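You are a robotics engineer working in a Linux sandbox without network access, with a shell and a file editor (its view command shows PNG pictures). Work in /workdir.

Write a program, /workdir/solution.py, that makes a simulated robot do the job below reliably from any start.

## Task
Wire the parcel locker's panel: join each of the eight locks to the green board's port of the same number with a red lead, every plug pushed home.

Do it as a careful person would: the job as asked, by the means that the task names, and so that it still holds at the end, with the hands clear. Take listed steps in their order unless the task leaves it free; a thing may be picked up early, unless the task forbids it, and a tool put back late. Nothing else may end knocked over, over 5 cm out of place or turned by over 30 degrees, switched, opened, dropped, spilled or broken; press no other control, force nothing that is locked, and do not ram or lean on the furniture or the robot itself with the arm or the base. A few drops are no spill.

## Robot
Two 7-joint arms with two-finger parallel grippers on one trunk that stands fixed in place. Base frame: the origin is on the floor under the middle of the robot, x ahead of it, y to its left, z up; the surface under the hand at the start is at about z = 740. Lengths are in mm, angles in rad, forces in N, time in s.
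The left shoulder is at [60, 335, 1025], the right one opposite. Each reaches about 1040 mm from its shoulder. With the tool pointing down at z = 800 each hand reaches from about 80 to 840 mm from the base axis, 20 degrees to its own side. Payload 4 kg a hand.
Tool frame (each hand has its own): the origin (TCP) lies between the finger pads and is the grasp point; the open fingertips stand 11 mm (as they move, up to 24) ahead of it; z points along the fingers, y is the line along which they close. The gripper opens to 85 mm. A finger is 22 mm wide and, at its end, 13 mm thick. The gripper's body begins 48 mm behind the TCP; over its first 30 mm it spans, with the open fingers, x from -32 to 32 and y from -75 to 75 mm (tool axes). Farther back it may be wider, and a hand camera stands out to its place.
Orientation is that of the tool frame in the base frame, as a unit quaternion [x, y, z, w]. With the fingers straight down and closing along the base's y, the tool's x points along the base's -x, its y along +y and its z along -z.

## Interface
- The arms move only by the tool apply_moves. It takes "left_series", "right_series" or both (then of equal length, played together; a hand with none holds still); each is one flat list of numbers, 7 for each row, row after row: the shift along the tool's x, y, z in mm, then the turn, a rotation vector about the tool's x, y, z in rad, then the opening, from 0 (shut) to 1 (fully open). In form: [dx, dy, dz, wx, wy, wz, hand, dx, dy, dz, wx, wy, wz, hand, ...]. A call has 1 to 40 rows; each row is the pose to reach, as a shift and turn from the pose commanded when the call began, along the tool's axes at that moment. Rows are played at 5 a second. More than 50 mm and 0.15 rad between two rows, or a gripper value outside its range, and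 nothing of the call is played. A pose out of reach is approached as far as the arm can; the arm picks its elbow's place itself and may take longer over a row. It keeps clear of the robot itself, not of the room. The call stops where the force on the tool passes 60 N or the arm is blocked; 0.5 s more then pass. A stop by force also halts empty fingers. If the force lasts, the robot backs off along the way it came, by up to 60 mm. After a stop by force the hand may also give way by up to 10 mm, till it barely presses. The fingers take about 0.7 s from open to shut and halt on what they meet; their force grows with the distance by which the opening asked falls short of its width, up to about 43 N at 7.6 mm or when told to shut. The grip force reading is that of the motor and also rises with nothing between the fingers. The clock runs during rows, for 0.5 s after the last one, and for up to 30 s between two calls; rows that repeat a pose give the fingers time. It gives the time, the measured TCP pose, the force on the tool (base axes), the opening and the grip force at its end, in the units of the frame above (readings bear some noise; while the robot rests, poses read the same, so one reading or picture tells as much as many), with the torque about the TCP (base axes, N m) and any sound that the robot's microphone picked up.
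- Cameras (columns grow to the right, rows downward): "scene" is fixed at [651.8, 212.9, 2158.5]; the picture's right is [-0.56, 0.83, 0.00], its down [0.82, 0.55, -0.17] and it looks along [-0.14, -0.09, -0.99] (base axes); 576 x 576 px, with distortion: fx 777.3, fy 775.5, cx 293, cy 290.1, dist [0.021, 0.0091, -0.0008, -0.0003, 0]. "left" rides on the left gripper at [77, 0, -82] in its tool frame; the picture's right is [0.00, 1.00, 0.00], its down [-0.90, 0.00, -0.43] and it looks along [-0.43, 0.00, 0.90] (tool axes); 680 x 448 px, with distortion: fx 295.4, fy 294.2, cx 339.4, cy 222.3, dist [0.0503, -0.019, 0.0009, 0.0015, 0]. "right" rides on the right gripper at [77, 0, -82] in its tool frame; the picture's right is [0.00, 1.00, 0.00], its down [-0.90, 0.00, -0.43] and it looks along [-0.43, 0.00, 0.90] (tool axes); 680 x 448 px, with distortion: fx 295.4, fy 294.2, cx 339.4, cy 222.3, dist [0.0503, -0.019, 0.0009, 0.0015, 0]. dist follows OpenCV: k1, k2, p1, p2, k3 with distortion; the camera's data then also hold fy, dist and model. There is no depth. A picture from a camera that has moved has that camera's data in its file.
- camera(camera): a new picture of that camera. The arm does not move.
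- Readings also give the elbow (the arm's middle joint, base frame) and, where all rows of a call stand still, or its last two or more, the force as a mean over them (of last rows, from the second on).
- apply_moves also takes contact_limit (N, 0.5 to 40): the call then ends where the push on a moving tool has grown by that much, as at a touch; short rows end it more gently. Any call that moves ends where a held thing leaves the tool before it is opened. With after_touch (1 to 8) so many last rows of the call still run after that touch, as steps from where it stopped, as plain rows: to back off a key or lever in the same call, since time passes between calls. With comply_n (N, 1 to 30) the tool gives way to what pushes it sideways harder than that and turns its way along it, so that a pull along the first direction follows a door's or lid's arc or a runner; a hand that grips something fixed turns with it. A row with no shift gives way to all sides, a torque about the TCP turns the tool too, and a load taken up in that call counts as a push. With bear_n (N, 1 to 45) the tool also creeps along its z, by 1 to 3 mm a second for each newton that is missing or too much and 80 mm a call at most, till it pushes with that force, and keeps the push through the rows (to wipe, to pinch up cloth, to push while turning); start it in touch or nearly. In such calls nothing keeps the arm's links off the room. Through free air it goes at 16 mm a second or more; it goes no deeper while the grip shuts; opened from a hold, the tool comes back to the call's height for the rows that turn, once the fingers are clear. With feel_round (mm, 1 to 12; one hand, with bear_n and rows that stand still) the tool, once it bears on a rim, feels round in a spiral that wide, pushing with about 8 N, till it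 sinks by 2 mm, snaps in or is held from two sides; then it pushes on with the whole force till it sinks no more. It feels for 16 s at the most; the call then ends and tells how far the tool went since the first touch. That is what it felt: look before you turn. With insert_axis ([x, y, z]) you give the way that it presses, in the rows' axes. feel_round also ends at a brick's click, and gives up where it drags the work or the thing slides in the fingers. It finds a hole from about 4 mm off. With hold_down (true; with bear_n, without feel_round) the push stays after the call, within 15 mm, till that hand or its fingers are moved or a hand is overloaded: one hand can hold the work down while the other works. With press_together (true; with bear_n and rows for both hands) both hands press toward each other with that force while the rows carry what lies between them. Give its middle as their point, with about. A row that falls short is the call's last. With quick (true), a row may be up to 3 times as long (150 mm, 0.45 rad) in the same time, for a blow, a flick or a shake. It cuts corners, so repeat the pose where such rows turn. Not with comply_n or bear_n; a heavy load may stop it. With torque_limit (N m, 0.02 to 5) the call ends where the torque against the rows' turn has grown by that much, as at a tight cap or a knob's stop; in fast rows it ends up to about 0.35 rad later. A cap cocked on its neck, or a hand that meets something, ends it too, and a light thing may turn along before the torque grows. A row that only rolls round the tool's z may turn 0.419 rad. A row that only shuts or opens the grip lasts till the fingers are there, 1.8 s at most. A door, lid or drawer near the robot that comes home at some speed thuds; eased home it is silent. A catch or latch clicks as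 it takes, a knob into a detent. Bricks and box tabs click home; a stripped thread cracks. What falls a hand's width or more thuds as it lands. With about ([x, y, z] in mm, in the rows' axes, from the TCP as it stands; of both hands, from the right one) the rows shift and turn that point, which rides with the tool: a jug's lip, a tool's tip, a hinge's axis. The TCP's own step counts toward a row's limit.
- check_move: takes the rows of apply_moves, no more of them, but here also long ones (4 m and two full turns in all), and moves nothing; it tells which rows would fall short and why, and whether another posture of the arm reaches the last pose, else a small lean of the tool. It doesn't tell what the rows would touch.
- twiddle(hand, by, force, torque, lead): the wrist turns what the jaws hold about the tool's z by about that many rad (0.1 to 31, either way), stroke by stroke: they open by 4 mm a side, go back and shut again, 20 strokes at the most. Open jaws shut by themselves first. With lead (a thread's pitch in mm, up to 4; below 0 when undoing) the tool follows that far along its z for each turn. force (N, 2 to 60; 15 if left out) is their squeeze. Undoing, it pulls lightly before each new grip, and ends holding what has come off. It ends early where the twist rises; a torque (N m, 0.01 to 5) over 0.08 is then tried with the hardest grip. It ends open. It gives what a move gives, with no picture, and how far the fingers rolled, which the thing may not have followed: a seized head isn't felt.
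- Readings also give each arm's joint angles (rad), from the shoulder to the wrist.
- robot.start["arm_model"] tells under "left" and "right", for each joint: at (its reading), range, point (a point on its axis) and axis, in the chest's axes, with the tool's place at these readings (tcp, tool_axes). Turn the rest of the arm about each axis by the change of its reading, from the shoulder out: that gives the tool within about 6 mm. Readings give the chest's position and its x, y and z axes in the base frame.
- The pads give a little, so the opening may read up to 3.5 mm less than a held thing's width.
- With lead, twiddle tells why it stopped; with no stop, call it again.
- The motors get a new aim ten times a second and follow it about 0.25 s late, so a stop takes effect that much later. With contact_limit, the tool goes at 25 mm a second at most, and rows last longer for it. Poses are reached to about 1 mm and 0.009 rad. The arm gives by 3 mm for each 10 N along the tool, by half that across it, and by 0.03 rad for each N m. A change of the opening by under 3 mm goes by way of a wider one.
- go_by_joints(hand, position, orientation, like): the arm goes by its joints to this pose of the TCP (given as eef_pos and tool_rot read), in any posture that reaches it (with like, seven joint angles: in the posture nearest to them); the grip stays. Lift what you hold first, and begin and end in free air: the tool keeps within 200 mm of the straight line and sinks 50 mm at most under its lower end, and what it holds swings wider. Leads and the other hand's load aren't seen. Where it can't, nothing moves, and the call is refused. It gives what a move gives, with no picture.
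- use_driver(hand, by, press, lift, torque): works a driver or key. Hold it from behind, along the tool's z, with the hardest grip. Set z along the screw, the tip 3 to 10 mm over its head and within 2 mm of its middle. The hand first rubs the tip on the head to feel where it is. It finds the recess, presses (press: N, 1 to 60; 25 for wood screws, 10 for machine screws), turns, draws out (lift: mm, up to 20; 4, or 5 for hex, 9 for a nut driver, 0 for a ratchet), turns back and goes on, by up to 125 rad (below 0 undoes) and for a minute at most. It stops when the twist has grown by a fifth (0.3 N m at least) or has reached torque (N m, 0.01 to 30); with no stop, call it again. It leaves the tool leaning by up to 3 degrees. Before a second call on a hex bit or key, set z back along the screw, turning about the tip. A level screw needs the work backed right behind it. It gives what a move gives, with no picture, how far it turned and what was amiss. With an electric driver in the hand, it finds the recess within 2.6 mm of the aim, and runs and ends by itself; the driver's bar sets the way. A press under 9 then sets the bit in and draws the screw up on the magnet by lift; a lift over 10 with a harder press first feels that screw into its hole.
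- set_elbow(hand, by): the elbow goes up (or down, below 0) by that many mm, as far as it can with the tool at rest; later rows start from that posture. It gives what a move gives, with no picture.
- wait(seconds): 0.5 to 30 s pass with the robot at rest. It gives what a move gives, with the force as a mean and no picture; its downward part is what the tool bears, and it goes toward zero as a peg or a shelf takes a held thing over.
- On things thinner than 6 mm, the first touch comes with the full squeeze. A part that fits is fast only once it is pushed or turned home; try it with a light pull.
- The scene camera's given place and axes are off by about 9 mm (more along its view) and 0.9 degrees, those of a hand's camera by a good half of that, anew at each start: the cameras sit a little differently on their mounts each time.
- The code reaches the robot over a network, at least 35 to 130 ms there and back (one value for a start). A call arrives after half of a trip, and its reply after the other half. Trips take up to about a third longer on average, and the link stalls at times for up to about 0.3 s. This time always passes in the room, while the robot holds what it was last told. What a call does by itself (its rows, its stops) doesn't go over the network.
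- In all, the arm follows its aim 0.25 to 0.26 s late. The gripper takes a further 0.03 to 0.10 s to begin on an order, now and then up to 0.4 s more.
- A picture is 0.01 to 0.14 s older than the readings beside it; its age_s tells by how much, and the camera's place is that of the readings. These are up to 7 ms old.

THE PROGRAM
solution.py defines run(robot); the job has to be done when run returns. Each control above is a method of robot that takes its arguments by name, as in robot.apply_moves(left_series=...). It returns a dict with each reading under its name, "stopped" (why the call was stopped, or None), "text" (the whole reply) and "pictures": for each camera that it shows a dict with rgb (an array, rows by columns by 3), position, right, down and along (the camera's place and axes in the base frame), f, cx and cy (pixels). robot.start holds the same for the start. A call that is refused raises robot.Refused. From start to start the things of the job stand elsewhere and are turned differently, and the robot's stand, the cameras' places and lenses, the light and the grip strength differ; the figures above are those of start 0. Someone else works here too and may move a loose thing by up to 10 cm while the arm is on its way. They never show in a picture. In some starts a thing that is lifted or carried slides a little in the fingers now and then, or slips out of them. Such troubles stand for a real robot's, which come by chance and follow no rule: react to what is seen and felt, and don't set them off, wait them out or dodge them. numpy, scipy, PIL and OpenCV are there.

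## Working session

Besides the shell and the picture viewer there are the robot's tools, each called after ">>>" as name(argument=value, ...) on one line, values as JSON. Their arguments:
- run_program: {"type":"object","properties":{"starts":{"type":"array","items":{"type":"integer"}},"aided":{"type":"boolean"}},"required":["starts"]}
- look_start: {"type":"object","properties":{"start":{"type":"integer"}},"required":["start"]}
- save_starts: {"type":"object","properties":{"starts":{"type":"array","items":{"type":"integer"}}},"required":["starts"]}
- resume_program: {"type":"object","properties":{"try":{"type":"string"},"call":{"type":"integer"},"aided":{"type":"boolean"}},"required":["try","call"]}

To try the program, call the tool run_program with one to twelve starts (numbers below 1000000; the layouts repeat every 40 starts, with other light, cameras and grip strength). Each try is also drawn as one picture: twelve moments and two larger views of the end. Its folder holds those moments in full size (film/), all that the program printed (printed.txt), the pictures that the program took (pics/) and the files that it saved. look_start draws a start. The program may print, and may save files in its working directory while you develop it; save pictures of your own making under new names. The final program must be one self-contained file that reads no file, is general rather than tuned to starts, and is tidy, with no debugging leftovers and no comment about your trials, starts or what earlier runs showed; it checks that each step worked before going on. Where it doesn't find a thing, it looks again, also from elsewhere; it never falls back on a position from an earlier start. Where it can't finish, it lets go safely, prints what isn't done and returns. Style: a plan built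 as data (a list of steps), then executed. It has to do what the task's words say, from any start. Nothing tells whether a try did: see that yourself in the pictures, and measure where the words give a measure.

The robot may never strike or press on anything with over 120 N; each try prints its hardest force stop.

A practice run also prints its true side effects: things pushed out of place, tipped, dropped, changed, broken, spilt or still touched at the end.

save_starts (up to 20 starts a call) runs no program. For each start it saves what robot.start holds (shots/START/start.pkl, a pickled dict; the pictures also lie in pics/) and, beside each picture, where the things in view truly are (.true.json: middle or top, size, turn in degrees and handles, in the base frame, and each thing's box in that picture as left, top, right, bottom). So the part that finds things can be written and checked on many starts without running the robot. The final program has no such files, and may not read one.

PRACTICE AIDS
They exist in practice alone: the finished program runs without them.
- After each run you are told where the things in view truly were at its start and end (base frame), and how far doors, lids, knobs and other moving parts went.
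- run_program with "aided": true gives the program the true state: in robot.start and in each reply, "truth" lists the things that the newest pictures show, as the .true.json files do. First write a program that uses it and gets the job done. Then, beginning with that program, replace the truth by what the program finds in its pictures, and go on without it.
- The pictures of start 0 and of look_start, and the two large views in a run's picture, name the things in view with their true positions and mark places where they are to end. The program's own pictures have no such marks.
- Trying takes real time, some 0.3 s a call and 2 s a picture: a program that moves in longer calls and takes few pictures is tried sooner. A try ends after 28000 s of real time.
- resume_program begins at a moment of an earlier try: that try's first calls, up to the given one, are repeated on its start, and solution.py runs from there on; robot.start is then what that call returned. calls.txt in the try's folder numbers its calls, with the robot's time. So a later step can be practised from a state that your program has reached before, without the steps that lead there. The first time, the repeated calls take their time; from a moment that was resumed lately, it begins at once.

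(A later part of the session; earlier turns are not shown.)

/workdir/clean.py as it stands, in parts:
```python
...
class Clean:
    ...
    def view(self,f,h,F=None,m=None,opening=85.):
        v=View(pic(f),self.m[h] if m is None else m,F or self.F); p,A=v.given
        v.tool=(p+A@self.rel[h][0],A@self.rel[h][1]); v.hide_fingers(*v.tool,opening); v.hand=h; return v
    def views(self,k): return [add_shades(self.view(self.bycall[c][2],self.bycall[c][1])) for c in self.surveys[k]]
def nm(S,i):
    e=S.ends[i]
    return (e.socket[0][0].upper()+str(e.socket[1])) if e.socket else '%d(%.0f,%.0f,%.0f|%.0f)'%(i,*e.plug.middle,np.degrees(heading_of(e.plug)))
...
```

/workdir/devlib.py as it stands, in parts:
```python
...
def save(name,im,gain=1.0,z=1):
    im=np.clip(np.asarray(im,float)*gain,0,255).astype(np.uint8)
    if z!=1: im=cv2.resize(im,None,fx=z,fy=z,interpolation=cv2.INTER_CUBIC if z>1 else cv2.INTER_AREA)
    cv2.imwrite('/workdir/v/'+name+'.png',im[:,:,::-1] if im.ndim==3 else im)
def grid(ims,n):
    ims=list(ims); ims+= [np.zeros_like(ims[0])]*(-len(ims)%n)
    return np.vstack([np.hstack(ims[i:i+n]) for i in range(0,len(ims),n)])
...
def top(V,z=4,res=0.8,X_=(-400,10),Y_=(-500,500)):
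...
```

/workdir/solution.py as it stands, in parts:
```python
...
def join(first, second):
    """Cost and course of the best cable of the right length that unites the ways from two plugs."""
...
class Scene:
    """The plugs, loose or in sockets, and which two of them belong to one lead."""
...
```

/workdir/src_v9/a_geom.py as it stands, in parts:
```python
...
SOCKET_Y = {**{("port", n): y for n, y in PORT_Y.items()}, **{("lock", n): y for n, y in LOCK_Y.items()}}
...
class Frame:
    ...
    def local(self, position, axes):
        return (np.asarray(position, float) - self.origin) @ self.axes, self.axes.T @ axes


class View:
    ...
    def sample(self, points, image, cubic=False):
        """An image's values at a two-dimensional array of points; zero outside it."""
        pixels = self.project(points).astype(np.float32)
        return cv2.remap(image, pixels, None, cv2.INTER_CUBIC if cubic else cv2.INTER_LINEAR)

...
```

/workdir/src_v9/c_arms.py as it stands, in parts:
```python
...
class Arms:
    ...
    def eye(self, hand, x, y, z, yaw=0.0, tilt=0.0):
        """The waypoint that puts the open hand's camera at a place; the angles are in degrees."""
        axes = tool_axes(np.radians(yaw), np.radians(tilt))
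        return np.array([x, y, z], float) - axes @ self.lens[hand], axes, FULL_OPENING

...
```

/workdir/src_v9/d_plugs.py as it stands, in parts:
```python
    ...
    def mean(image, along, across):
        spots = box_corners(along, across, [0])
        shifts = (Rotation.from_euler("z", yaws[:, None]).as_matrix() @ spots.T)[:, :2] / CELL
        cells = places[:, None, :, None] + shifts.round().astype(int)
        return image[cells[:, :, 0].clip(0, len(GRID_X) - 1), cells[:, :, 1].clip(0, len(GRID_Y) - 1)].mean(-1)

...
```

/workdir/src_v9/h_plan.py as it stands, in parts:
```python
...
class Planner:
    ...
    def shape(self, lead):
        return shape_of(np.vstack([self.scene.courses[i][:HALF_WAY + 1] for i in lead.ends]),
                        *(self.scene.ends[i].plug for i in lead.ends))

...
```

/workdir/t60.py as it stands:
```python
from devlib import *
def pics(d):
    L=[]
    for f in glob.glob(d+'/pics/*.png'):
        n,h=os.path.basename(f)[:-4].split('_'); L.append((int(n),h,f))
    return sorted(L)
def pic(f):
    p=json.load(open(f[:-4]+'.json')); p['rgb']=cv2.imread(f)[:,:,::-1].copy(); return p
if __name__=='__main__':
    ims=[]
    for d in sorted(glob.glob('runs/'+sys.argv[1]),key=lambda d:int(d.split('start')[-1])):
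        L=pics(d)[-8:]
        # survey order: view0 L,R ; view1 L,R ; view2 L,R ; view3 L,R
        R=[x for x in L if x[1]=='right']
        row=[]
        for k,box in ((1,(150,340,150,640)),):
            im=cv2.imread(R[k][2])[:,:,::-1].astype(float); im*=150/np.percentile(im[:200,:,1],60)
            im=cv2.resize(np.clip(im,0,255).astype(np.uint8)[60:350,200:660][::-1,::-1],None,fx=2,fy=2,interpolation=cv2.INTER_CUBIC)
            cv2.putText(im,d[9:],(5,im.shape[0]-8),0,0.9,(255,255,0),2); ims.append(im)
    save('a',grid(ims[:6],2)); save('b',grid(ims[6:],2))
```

View /workdir/v/a.png

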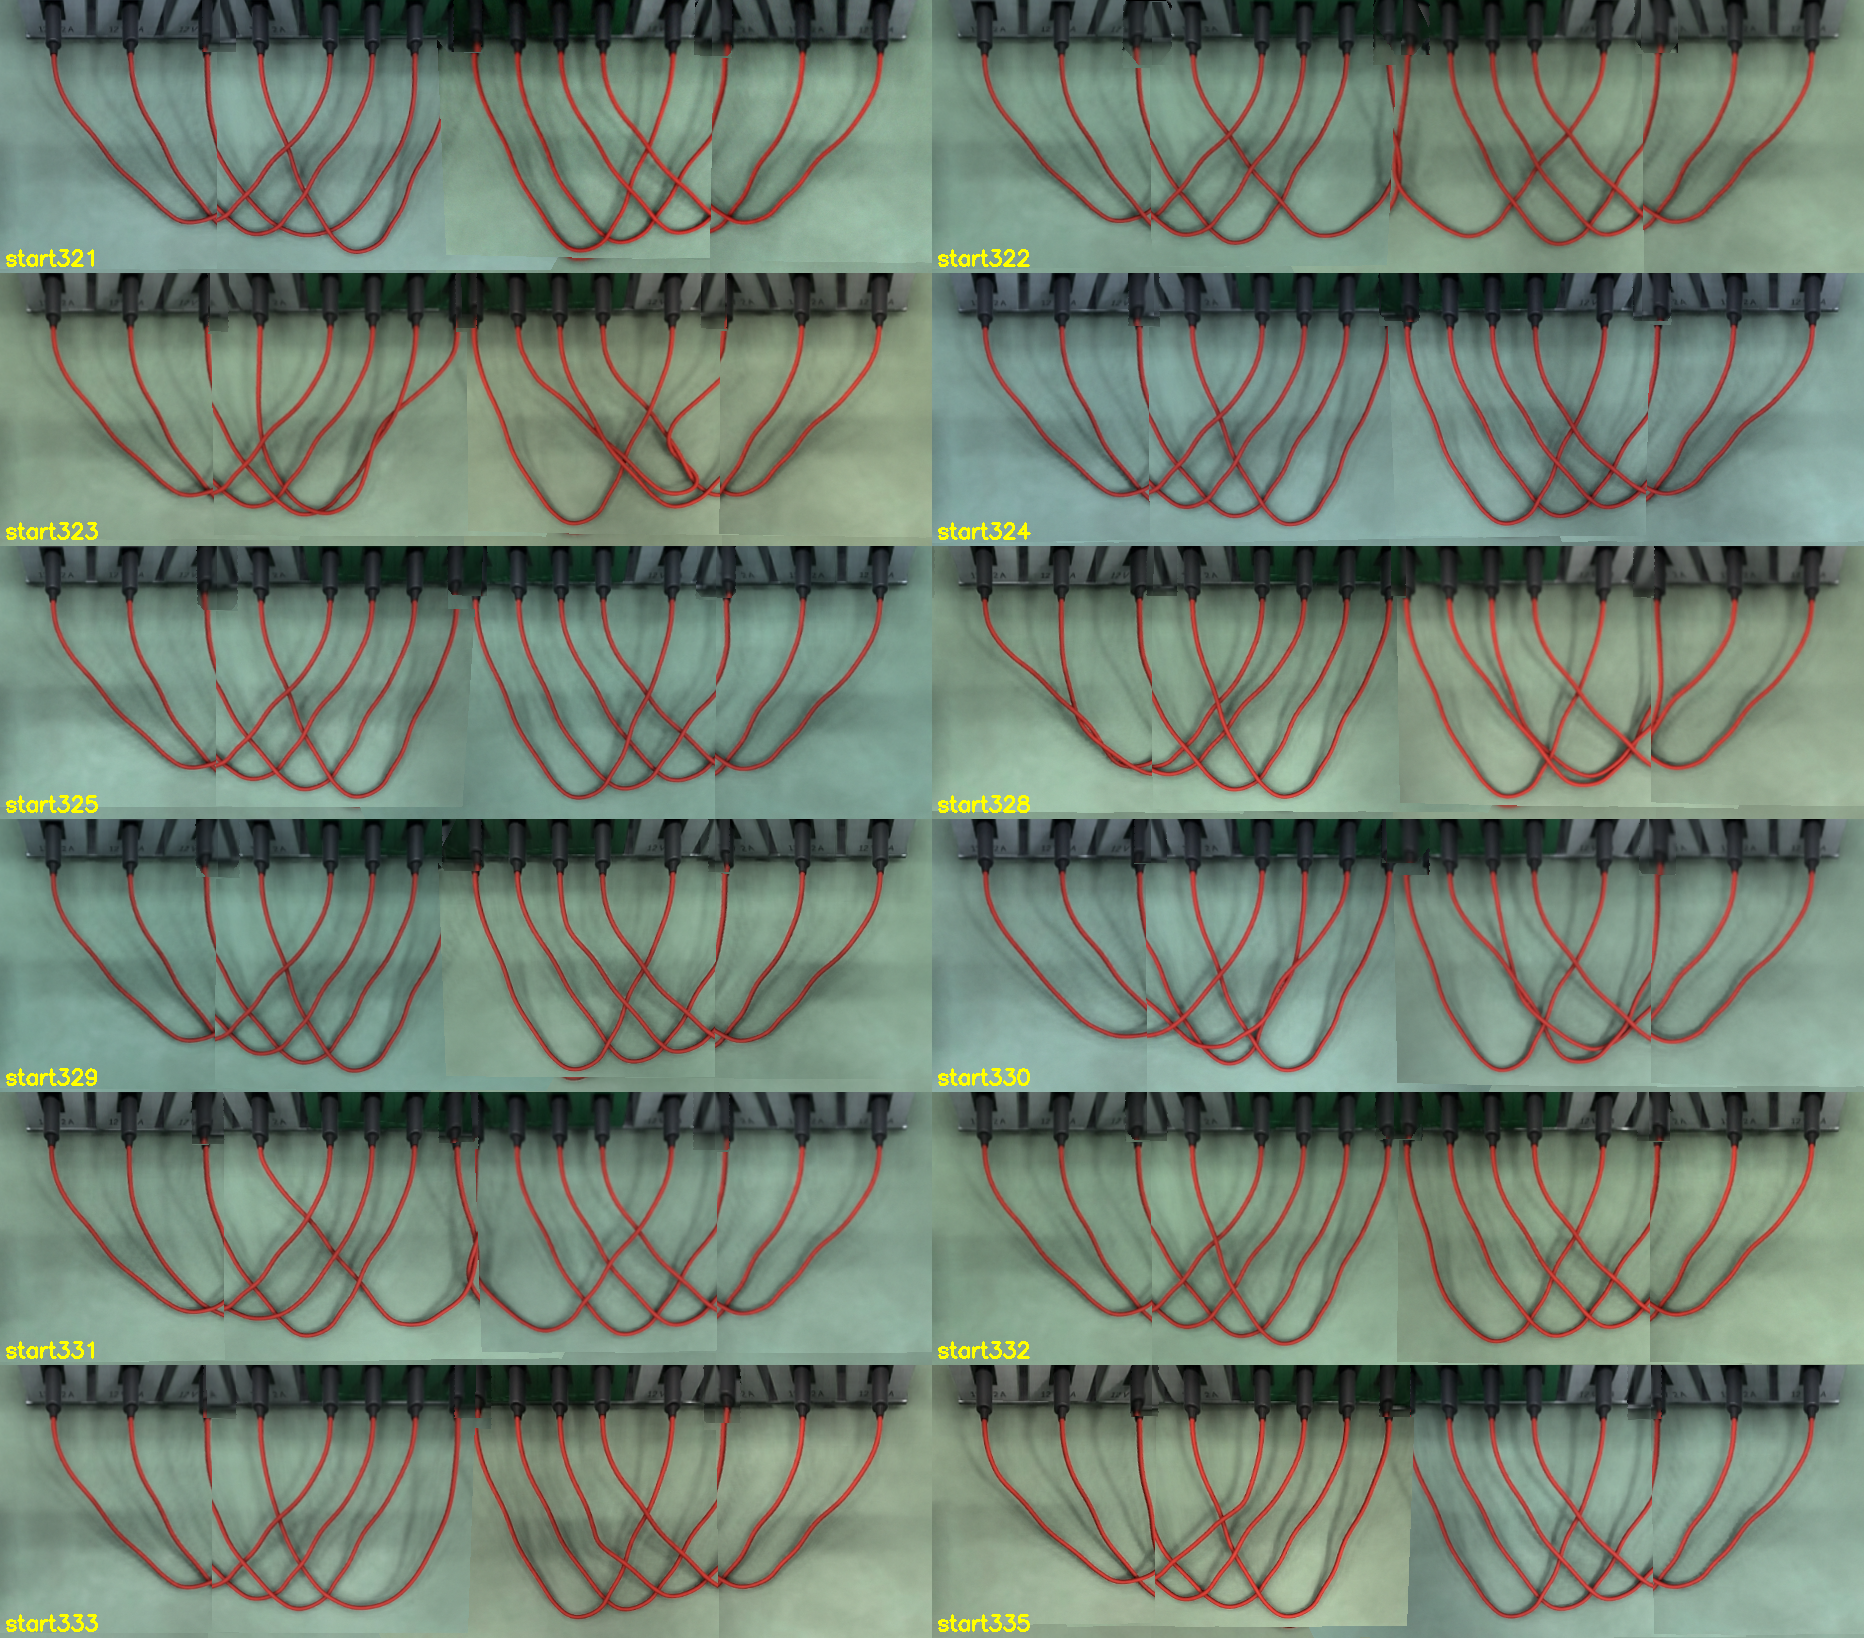

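View /workdir/v/b.png

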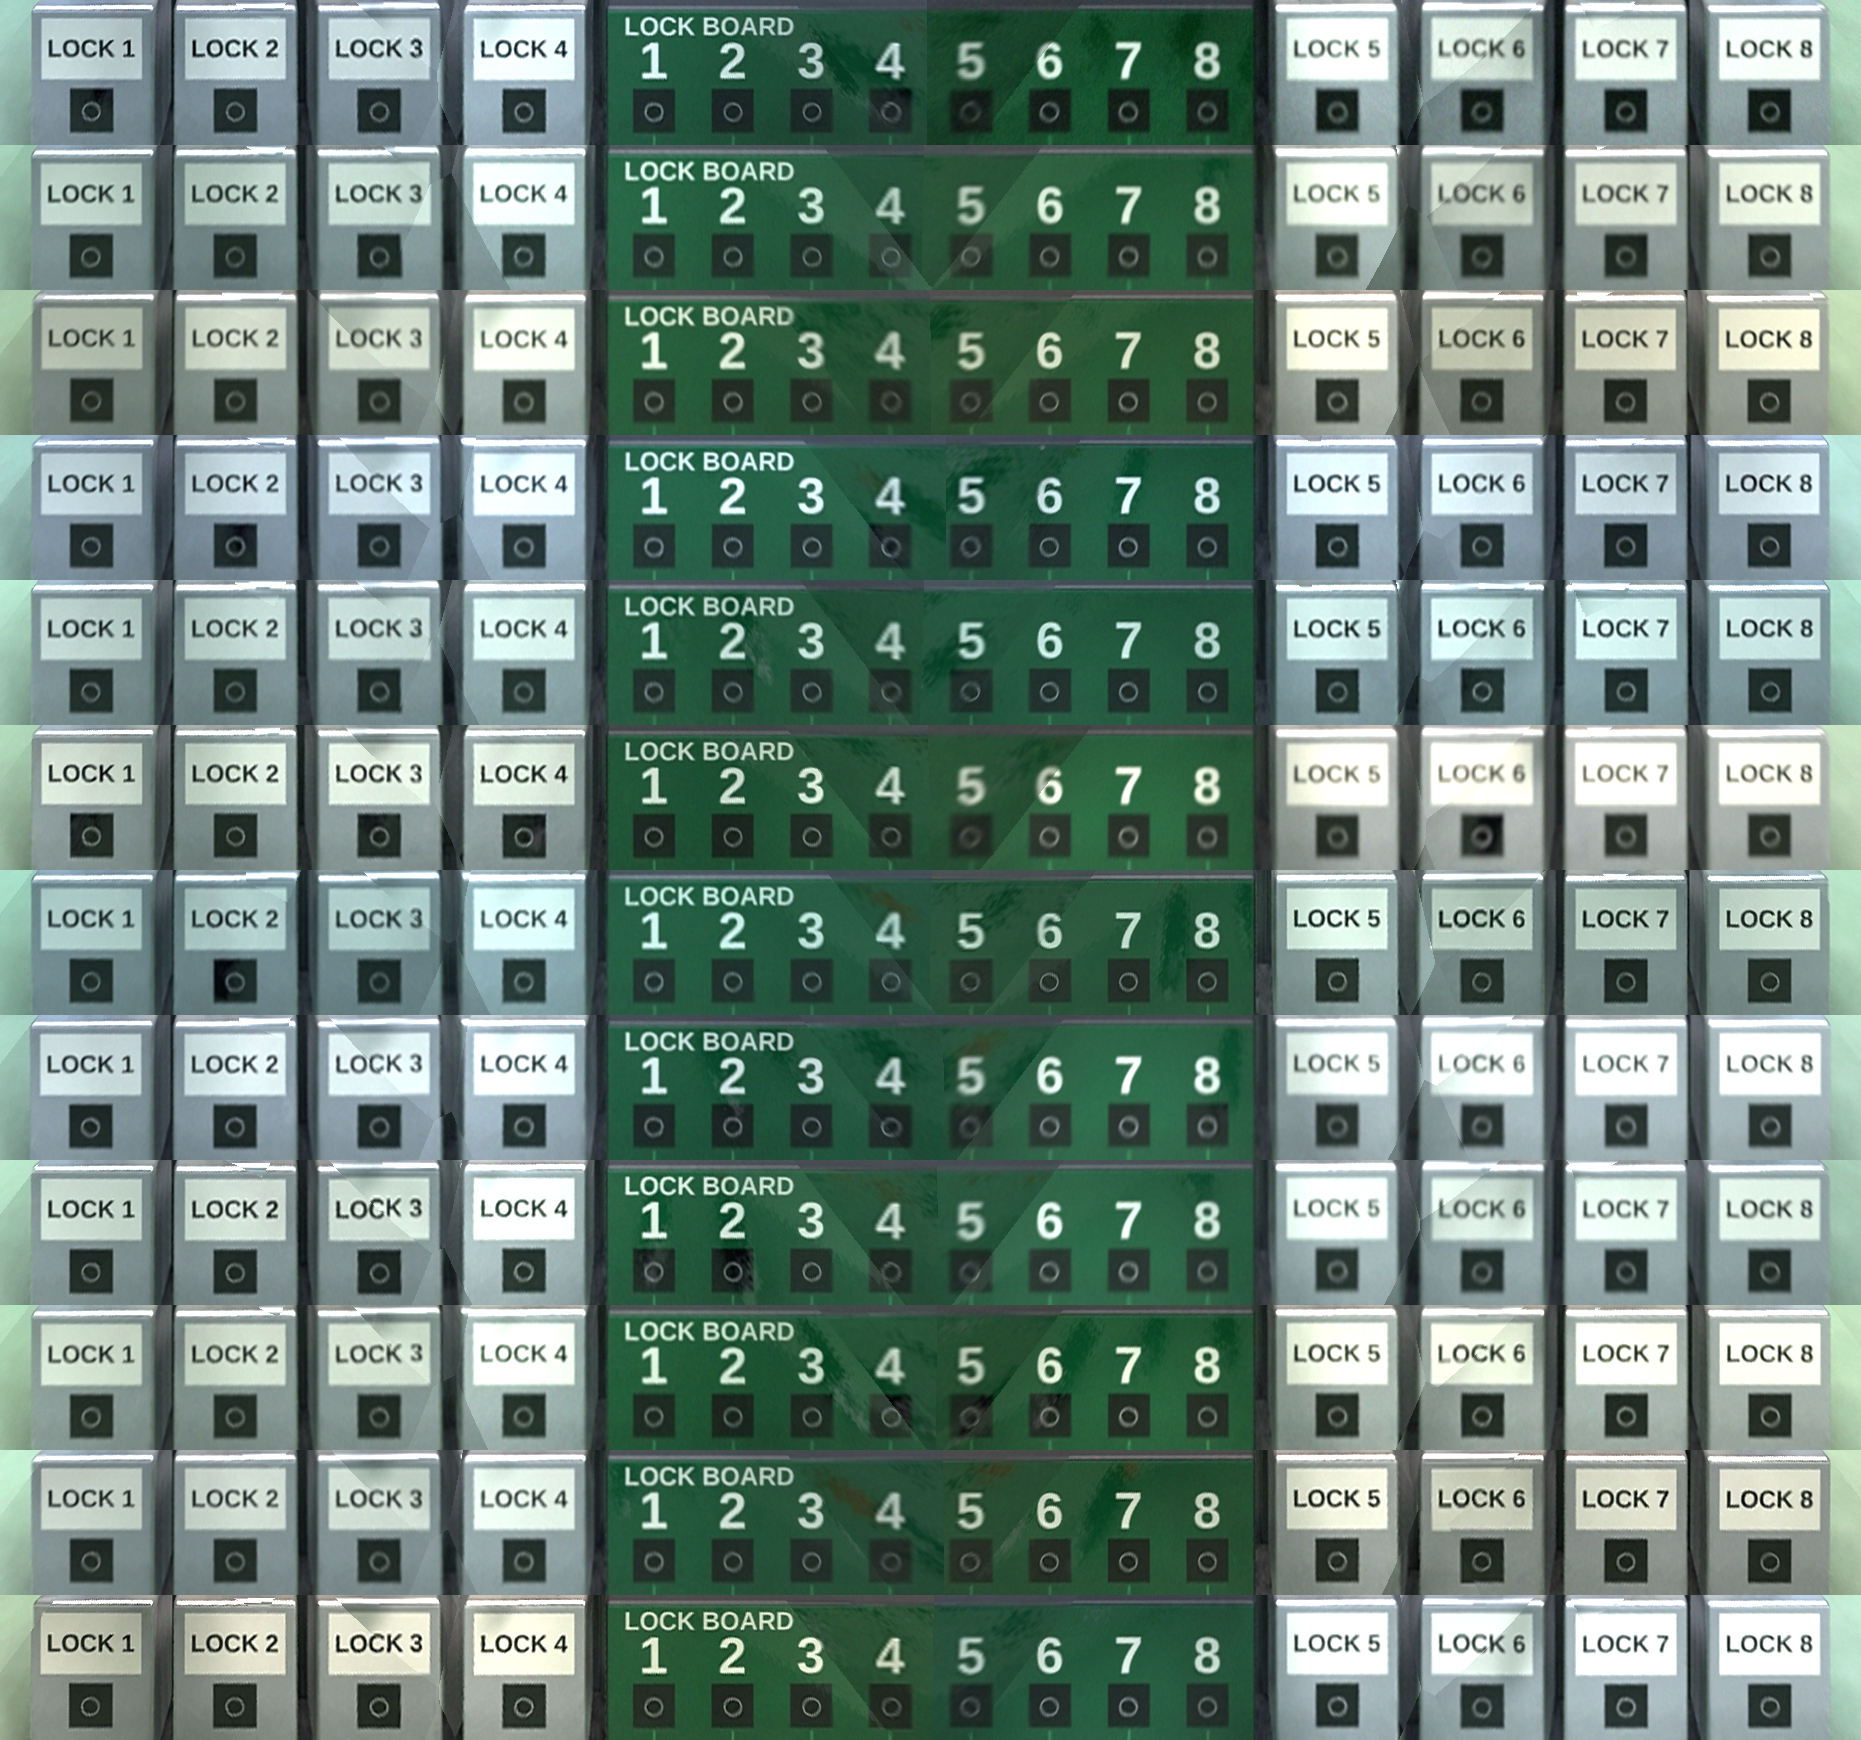

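```bash
cd /workdir && cat > t64.py <<'E'
from clean import *
C=Clean('runs/030_start323'); V=C.views(-1)
ims=[]
for v in V:
    if v.position[1]<-50:
        xs,ys=np.arange(20,-215,-0.42),np.arange(10,-400,-0.42)
        pts=np.dstack(np.meshgrid(xs,ys,[18.],indexing='ij')).reshape(len(xs),len(ys),3)
        im=np.clip(v.sample(pts,v.rgb,True)*1.25,0,255).astype(np.uint8).copy()
        for s,y in SOCKET_Y.items():
            if y<0:
                p=np.array([-14,y,36.]); q=v.position+(p-v.position)*(18-v.position[2])/(36-v.position[2])
                cv2.putText(im,s[0][0].upper()+str(s[1]),(int((10-q[1])/.42)-12,25),0,0.7,(255,255,0),2)
        ims.append(im)
print(len(ims)); save('a',grid(ims,2))
E
python3 t64.py
```

```text
4
```

View /workdir/v/a.png

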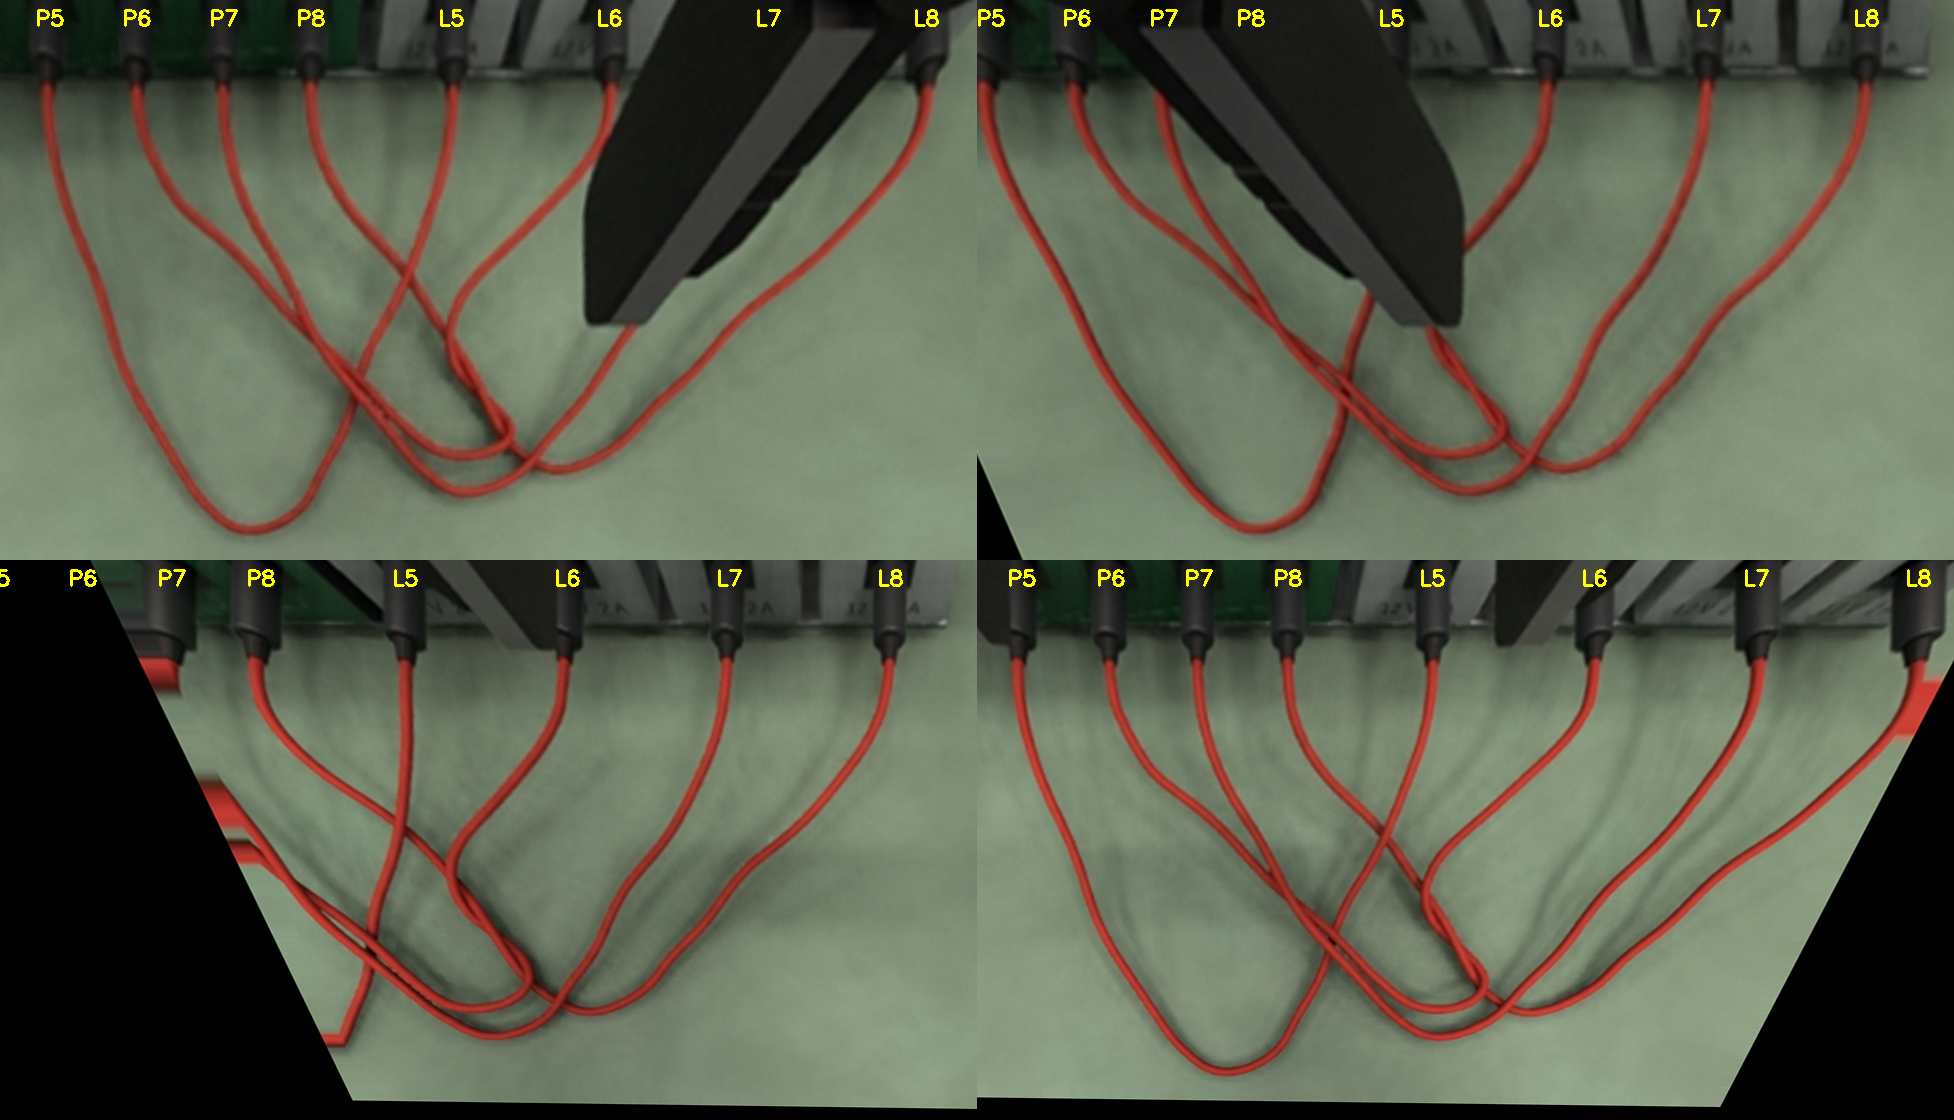

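```bash
cd /workdir && cat > t65.py <<'E'
from clean import *
C=Clean('runs/030_start323')
Scene.as_coiled=lambda s:0.0
for k in range(len(C.surveys)):
    S=Scene(C.views(k),set(),None)
    print(k,' ; '.join(f'{nm(S,l.ends[0])}-{nm(S,l.ends[1])} {l.cost:.0f}/{l.margin:.0f}' for l in S.leads if min(S.ends[i].plug.middle[1] for i in l.ends)<-45),flush=True)
E
python3 t65.py; md5sum solution.py final_v8.py; grep -nE "open\(|truth|pickle|imwrite|\.save|TODO|debug|start [0-9]|trial" solution.py; python3 -m pyflakes solution.py 2>&1 | head
```

```text
0 11(-118,-353,7|26)-12(-97,-395,6|26) 16/50 ; 3(-129,-229,7|-2)-8(-135,-274,7|-7) 8/30 ; 1(-101,-71,7|-20)-14(-82,-27,7|-24) 11/50 ; 0(-108,-170,7|18)-6(-126,-129,7|23) 10/30
1 10(-97,-396,6|25)-15(-119,-353,7|26) 15/50 ; 3(-101,-71,7|-20)-11(-82,-27,7|-24) 11/50 ; 1(-102,-161,6|40)-2(-132,-129,6|42) 10/50 ; L8-9(-104,-204,7|23) 9/50
2 13(-97,-395,6|25)-15(-119,-353,7|25) 15/50 ; 4(-101,-71,7|-20)-8(-82,-28,7|-23) 9/50 ; 2(-102,-161,7|40)-3(-132,-130,7|42) 9/50 ; L8-10(-104,-204,7|23) 10/50
3 12(-97,-395,6|25)-15(-119,-353,7|26) 13/50 ; 6(-102,-71,7|-20)-14(-84,-32,7|-24) 8/50 ; 3(-102,-161,7|40)-5(-132,-129,7|42) 9/50 ; L8-10(-104,-203,7|23) 8/50
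4 11(-97,-395,6|25)-15(-119,-353,7|26) 15/50 ; 7(-101,-71,7|-20)-14(-83,-32,7|-24) 10/50 ; 4(-102,-161,6|40)-6(-132,-129,6|42) 9/50 ; L8-10(-104,-204,7|23) 7/50
5 12(-97,-395,6|25)-15(-119,-353,7|25) 14/50 ; 7(-101,-71,7|-20)-10(-82,-32,7|-24) 8/50 ; 5(-102,-161,7|40)-6(-132,-130,7|42) 9/50 ; L8-9(-104,-203,7|23) 9/50
6 12(-97,-395,6|25)-15(-119,-353,7|25) 14/50 ; 8(-101,-71,7|-20)-14(-83,-32,7|-24) 7/50 ; 6(-102,-161,6|40)-7(-132,-129,7|42) 9/50 ; L8-10(-104,-204,7|23) 8/50
7 13(-97,-395,6|25)-15(-119,-353,7|26) 15/50 ; 9(-101,-71,7|-20)-14(-83,-32,7|-24) 8/50 ; 7(-102,-161,7|40)-8(-132,-129,7|42) 10/50 ; L8-12(-104,-203,7|23) 9/50
8 13(-97,-395,6|25)-15(-119,-353,7|25) 13/50 ; 9(-101,-71,7|-20)-14(-83,-32,7|-24) 9/50 ; 8(-102,-161,7|40)-10(-132,-130,7|42) 10/50 ; L8-12(-104,-204,7|23) 8/50
9 11(-119,-353,7|28)-13(-97,-395,6|25) 15/50 ; 10(-101,-71,7|-20)-14(-83,-32,7|-24) 9/50 ; L8-15(-75,-196,7|64) 11/50 ; L6-9(-132,-129,7|49) 11/50
10 13(-97,-396,6|25)-14(-119,-353,7|26) 16/50 ; 10(-100,-70,7|-20)-15(-83,-32,7|-24) 10/50 ; L6-11(-114,-88,7|20) 18/2 ; P8-L8 12/2
11 13(-119,-353,7|26)-14(-98,-395,6|25) 16/50 ; L6-11(-114,-88,7|19) 18/4 ; P8-L8 13/4 ; P5-12(-100,-71,7|-17) 12/16
12 12(-119,-353,7|26)-13(-97,-395,6|25) 16/50 ; P8-L8 15/31 ; P6-L6 22/31 ; P5-14(-70,-85,7|-34) 12/18
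13 14(-97,-395,6|25)-15(-119,-353,7|26) 16/50 ; L6-L8 18/1 ; P6-P8 21/1 ; P5-L5 13/50
14 14(-119,-353,7|26)-15(-97,-395,6|26) 15/50 ; L6-L8 18/26 ; P6-P8 21/26 ; P5-L5 15/41
15 L6-L8 18/1 ; P7-15(-94,-371,6|-59) 13/35 ; P6-P8 18/1 ; P5-L5 15/39
16 P8-L8 16/3 ; P7-L7 12/16 ; P6-L6 50/3 ; P5-L5 16/30
0650b61993b717ee66a975c3ec877f24  solution.py
0650b61993b717ee66a975c3ec877f24  final_v8.py
python3.13: No module named pyflakes
```

```bash
cd /workdir && cat > t66.py <<'E'
from clean import *
C=Clean('runs/030_start323')
Scene.as_coiled=lambda s:0.0
for k in (0,8,9,11):
    for c in sorted(C.bycall):
        if C.surveys[k][-1]<c<C.surveys[k+1][0]:
            n,h,f=C.bycall[c]; v=C.view(f,h); p,A=v.tool
            print('after survey',k,'call',c,h,'fingertips over',(p+24.3*A[:,2]).round(0))
print('true middle of sixth lead (bench):',C.F.local([573,-125,762],np.eye(3))[0].round(0))
print('true middle of fifth lead (bench):',C.F.local([558,-64,758],np.eye(3))[0].round(0))
for k in (12,14,16):
    S=Scene(C.views(k),set(),None)
    for l in S.leads:
        if l.course is not None and min(S.ends[i].plug.middle[1] for i in l.ends)<-45:
            print(k,nm(S,l.ends[0]),nm(S,l.ends[1]),'centroid',l.course.mean(0).round(0),'length',np.linalg.norm(np.diff(l.course,axis=0),axis=1).sum().round())
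ims=[]
for k in (8,9,10,12):
    im,px=top(C.views(k),10,0.5,(-270,25),(-420,40)); cv2.putText(im,'survey %d'%k,(5,im.shape[0]-8),0,0.8,(255,255,0),2); ims.append(im)
save('a',grid(ims,2))
E
python3 t66.py
```

```text
after survey 0 call 37 right fingertips over [-138. -271.   73.]
after survey 0 call 43 right fingertips over [-139. -273.   59.]
after survey 8 call 286 right fingertips over [-109. -168.   72.]
after survey 8 call 292 right fingertips over [-105. -165.   59.]
after survey 9 call 317 right fingertips over [ -75. -200.   73.]
after survey 9 call 323 right fingertips over [ -75. -200.   59.]
after survey 11 call 379 right fingertips over [-122.  -94.   72.]
after survey 11 call 385 right fingertips over [-121.  -94.   59.]
true middle of sixth lead (bench): [-107. -155.   23.]
true middle of fifth lead (bench): [-122.  -94.   19.]
12 12(-119,-353,7|26) 13(-97,-395,6|25) centroid [-212. -426.    4.] length 382.0
12 P8 L8 centroid [-108. -237.   17.] length 383.0
12 P6 L6 centroid [-108. -156.   22.] length 381.0
12 P5 14(-70,-85,7|-34) centroid [-138.    5.   11.] length 381.0
14 14(-119,-353,7|26) 15(-97,-395,6|26) centroid [-212. -426.    5.] length 381.0
14 L6 L8 centroid [-109. -258.   20.] length 383.0
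14 P6 P8 centroid [-108. -138.   22.] length 380.0
14 P5 L5 centroid [-125.  -94.   18.] length 392.0
16 P8 L8 centroid [-108. -239.   18.] length 382.0
16 P7 L7 centroid [-117. -190.   21.] length 382.0
16 P6 L6 centroid [-108. -155.   22.] length 380.0
16 P5 L5 centroid [-123.  -95.   18.] length 383.0
```

View /workdir/v/a.png

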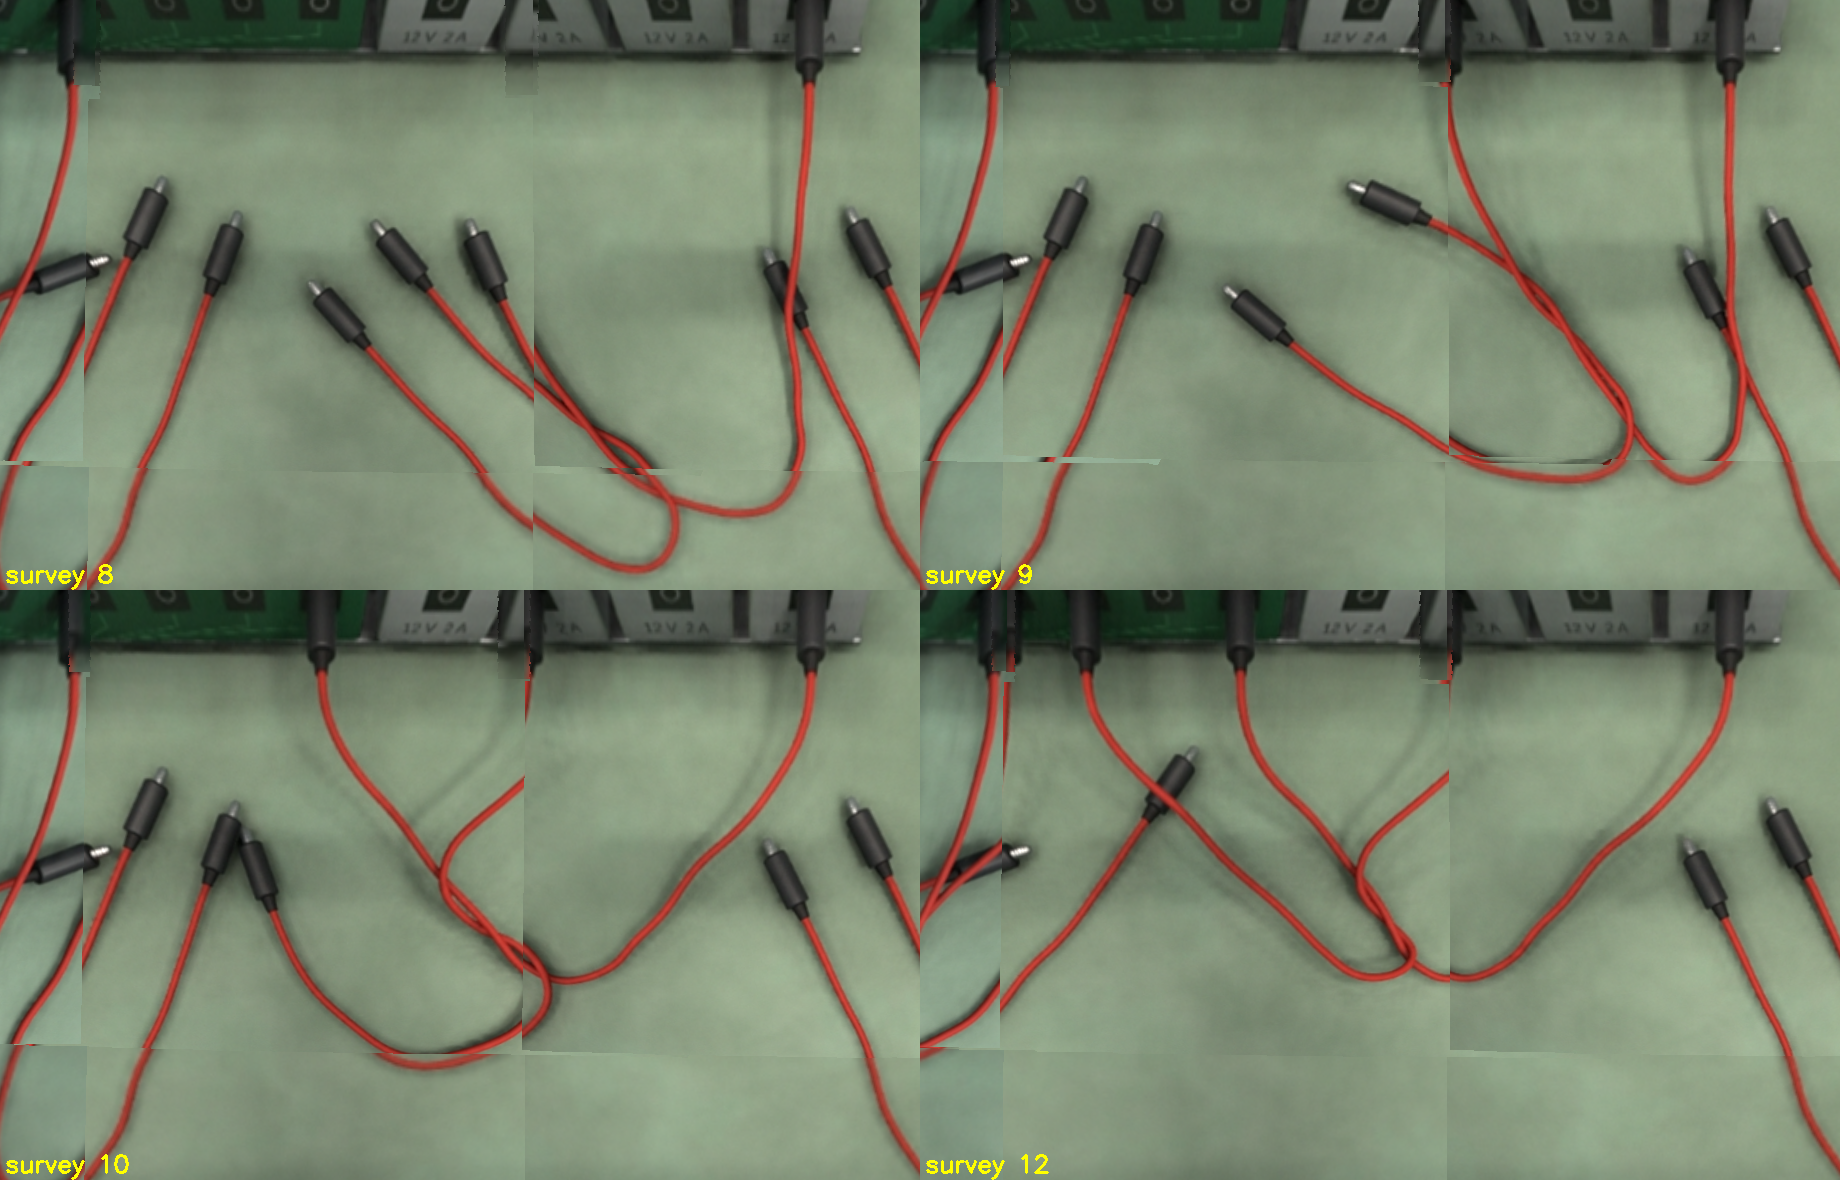

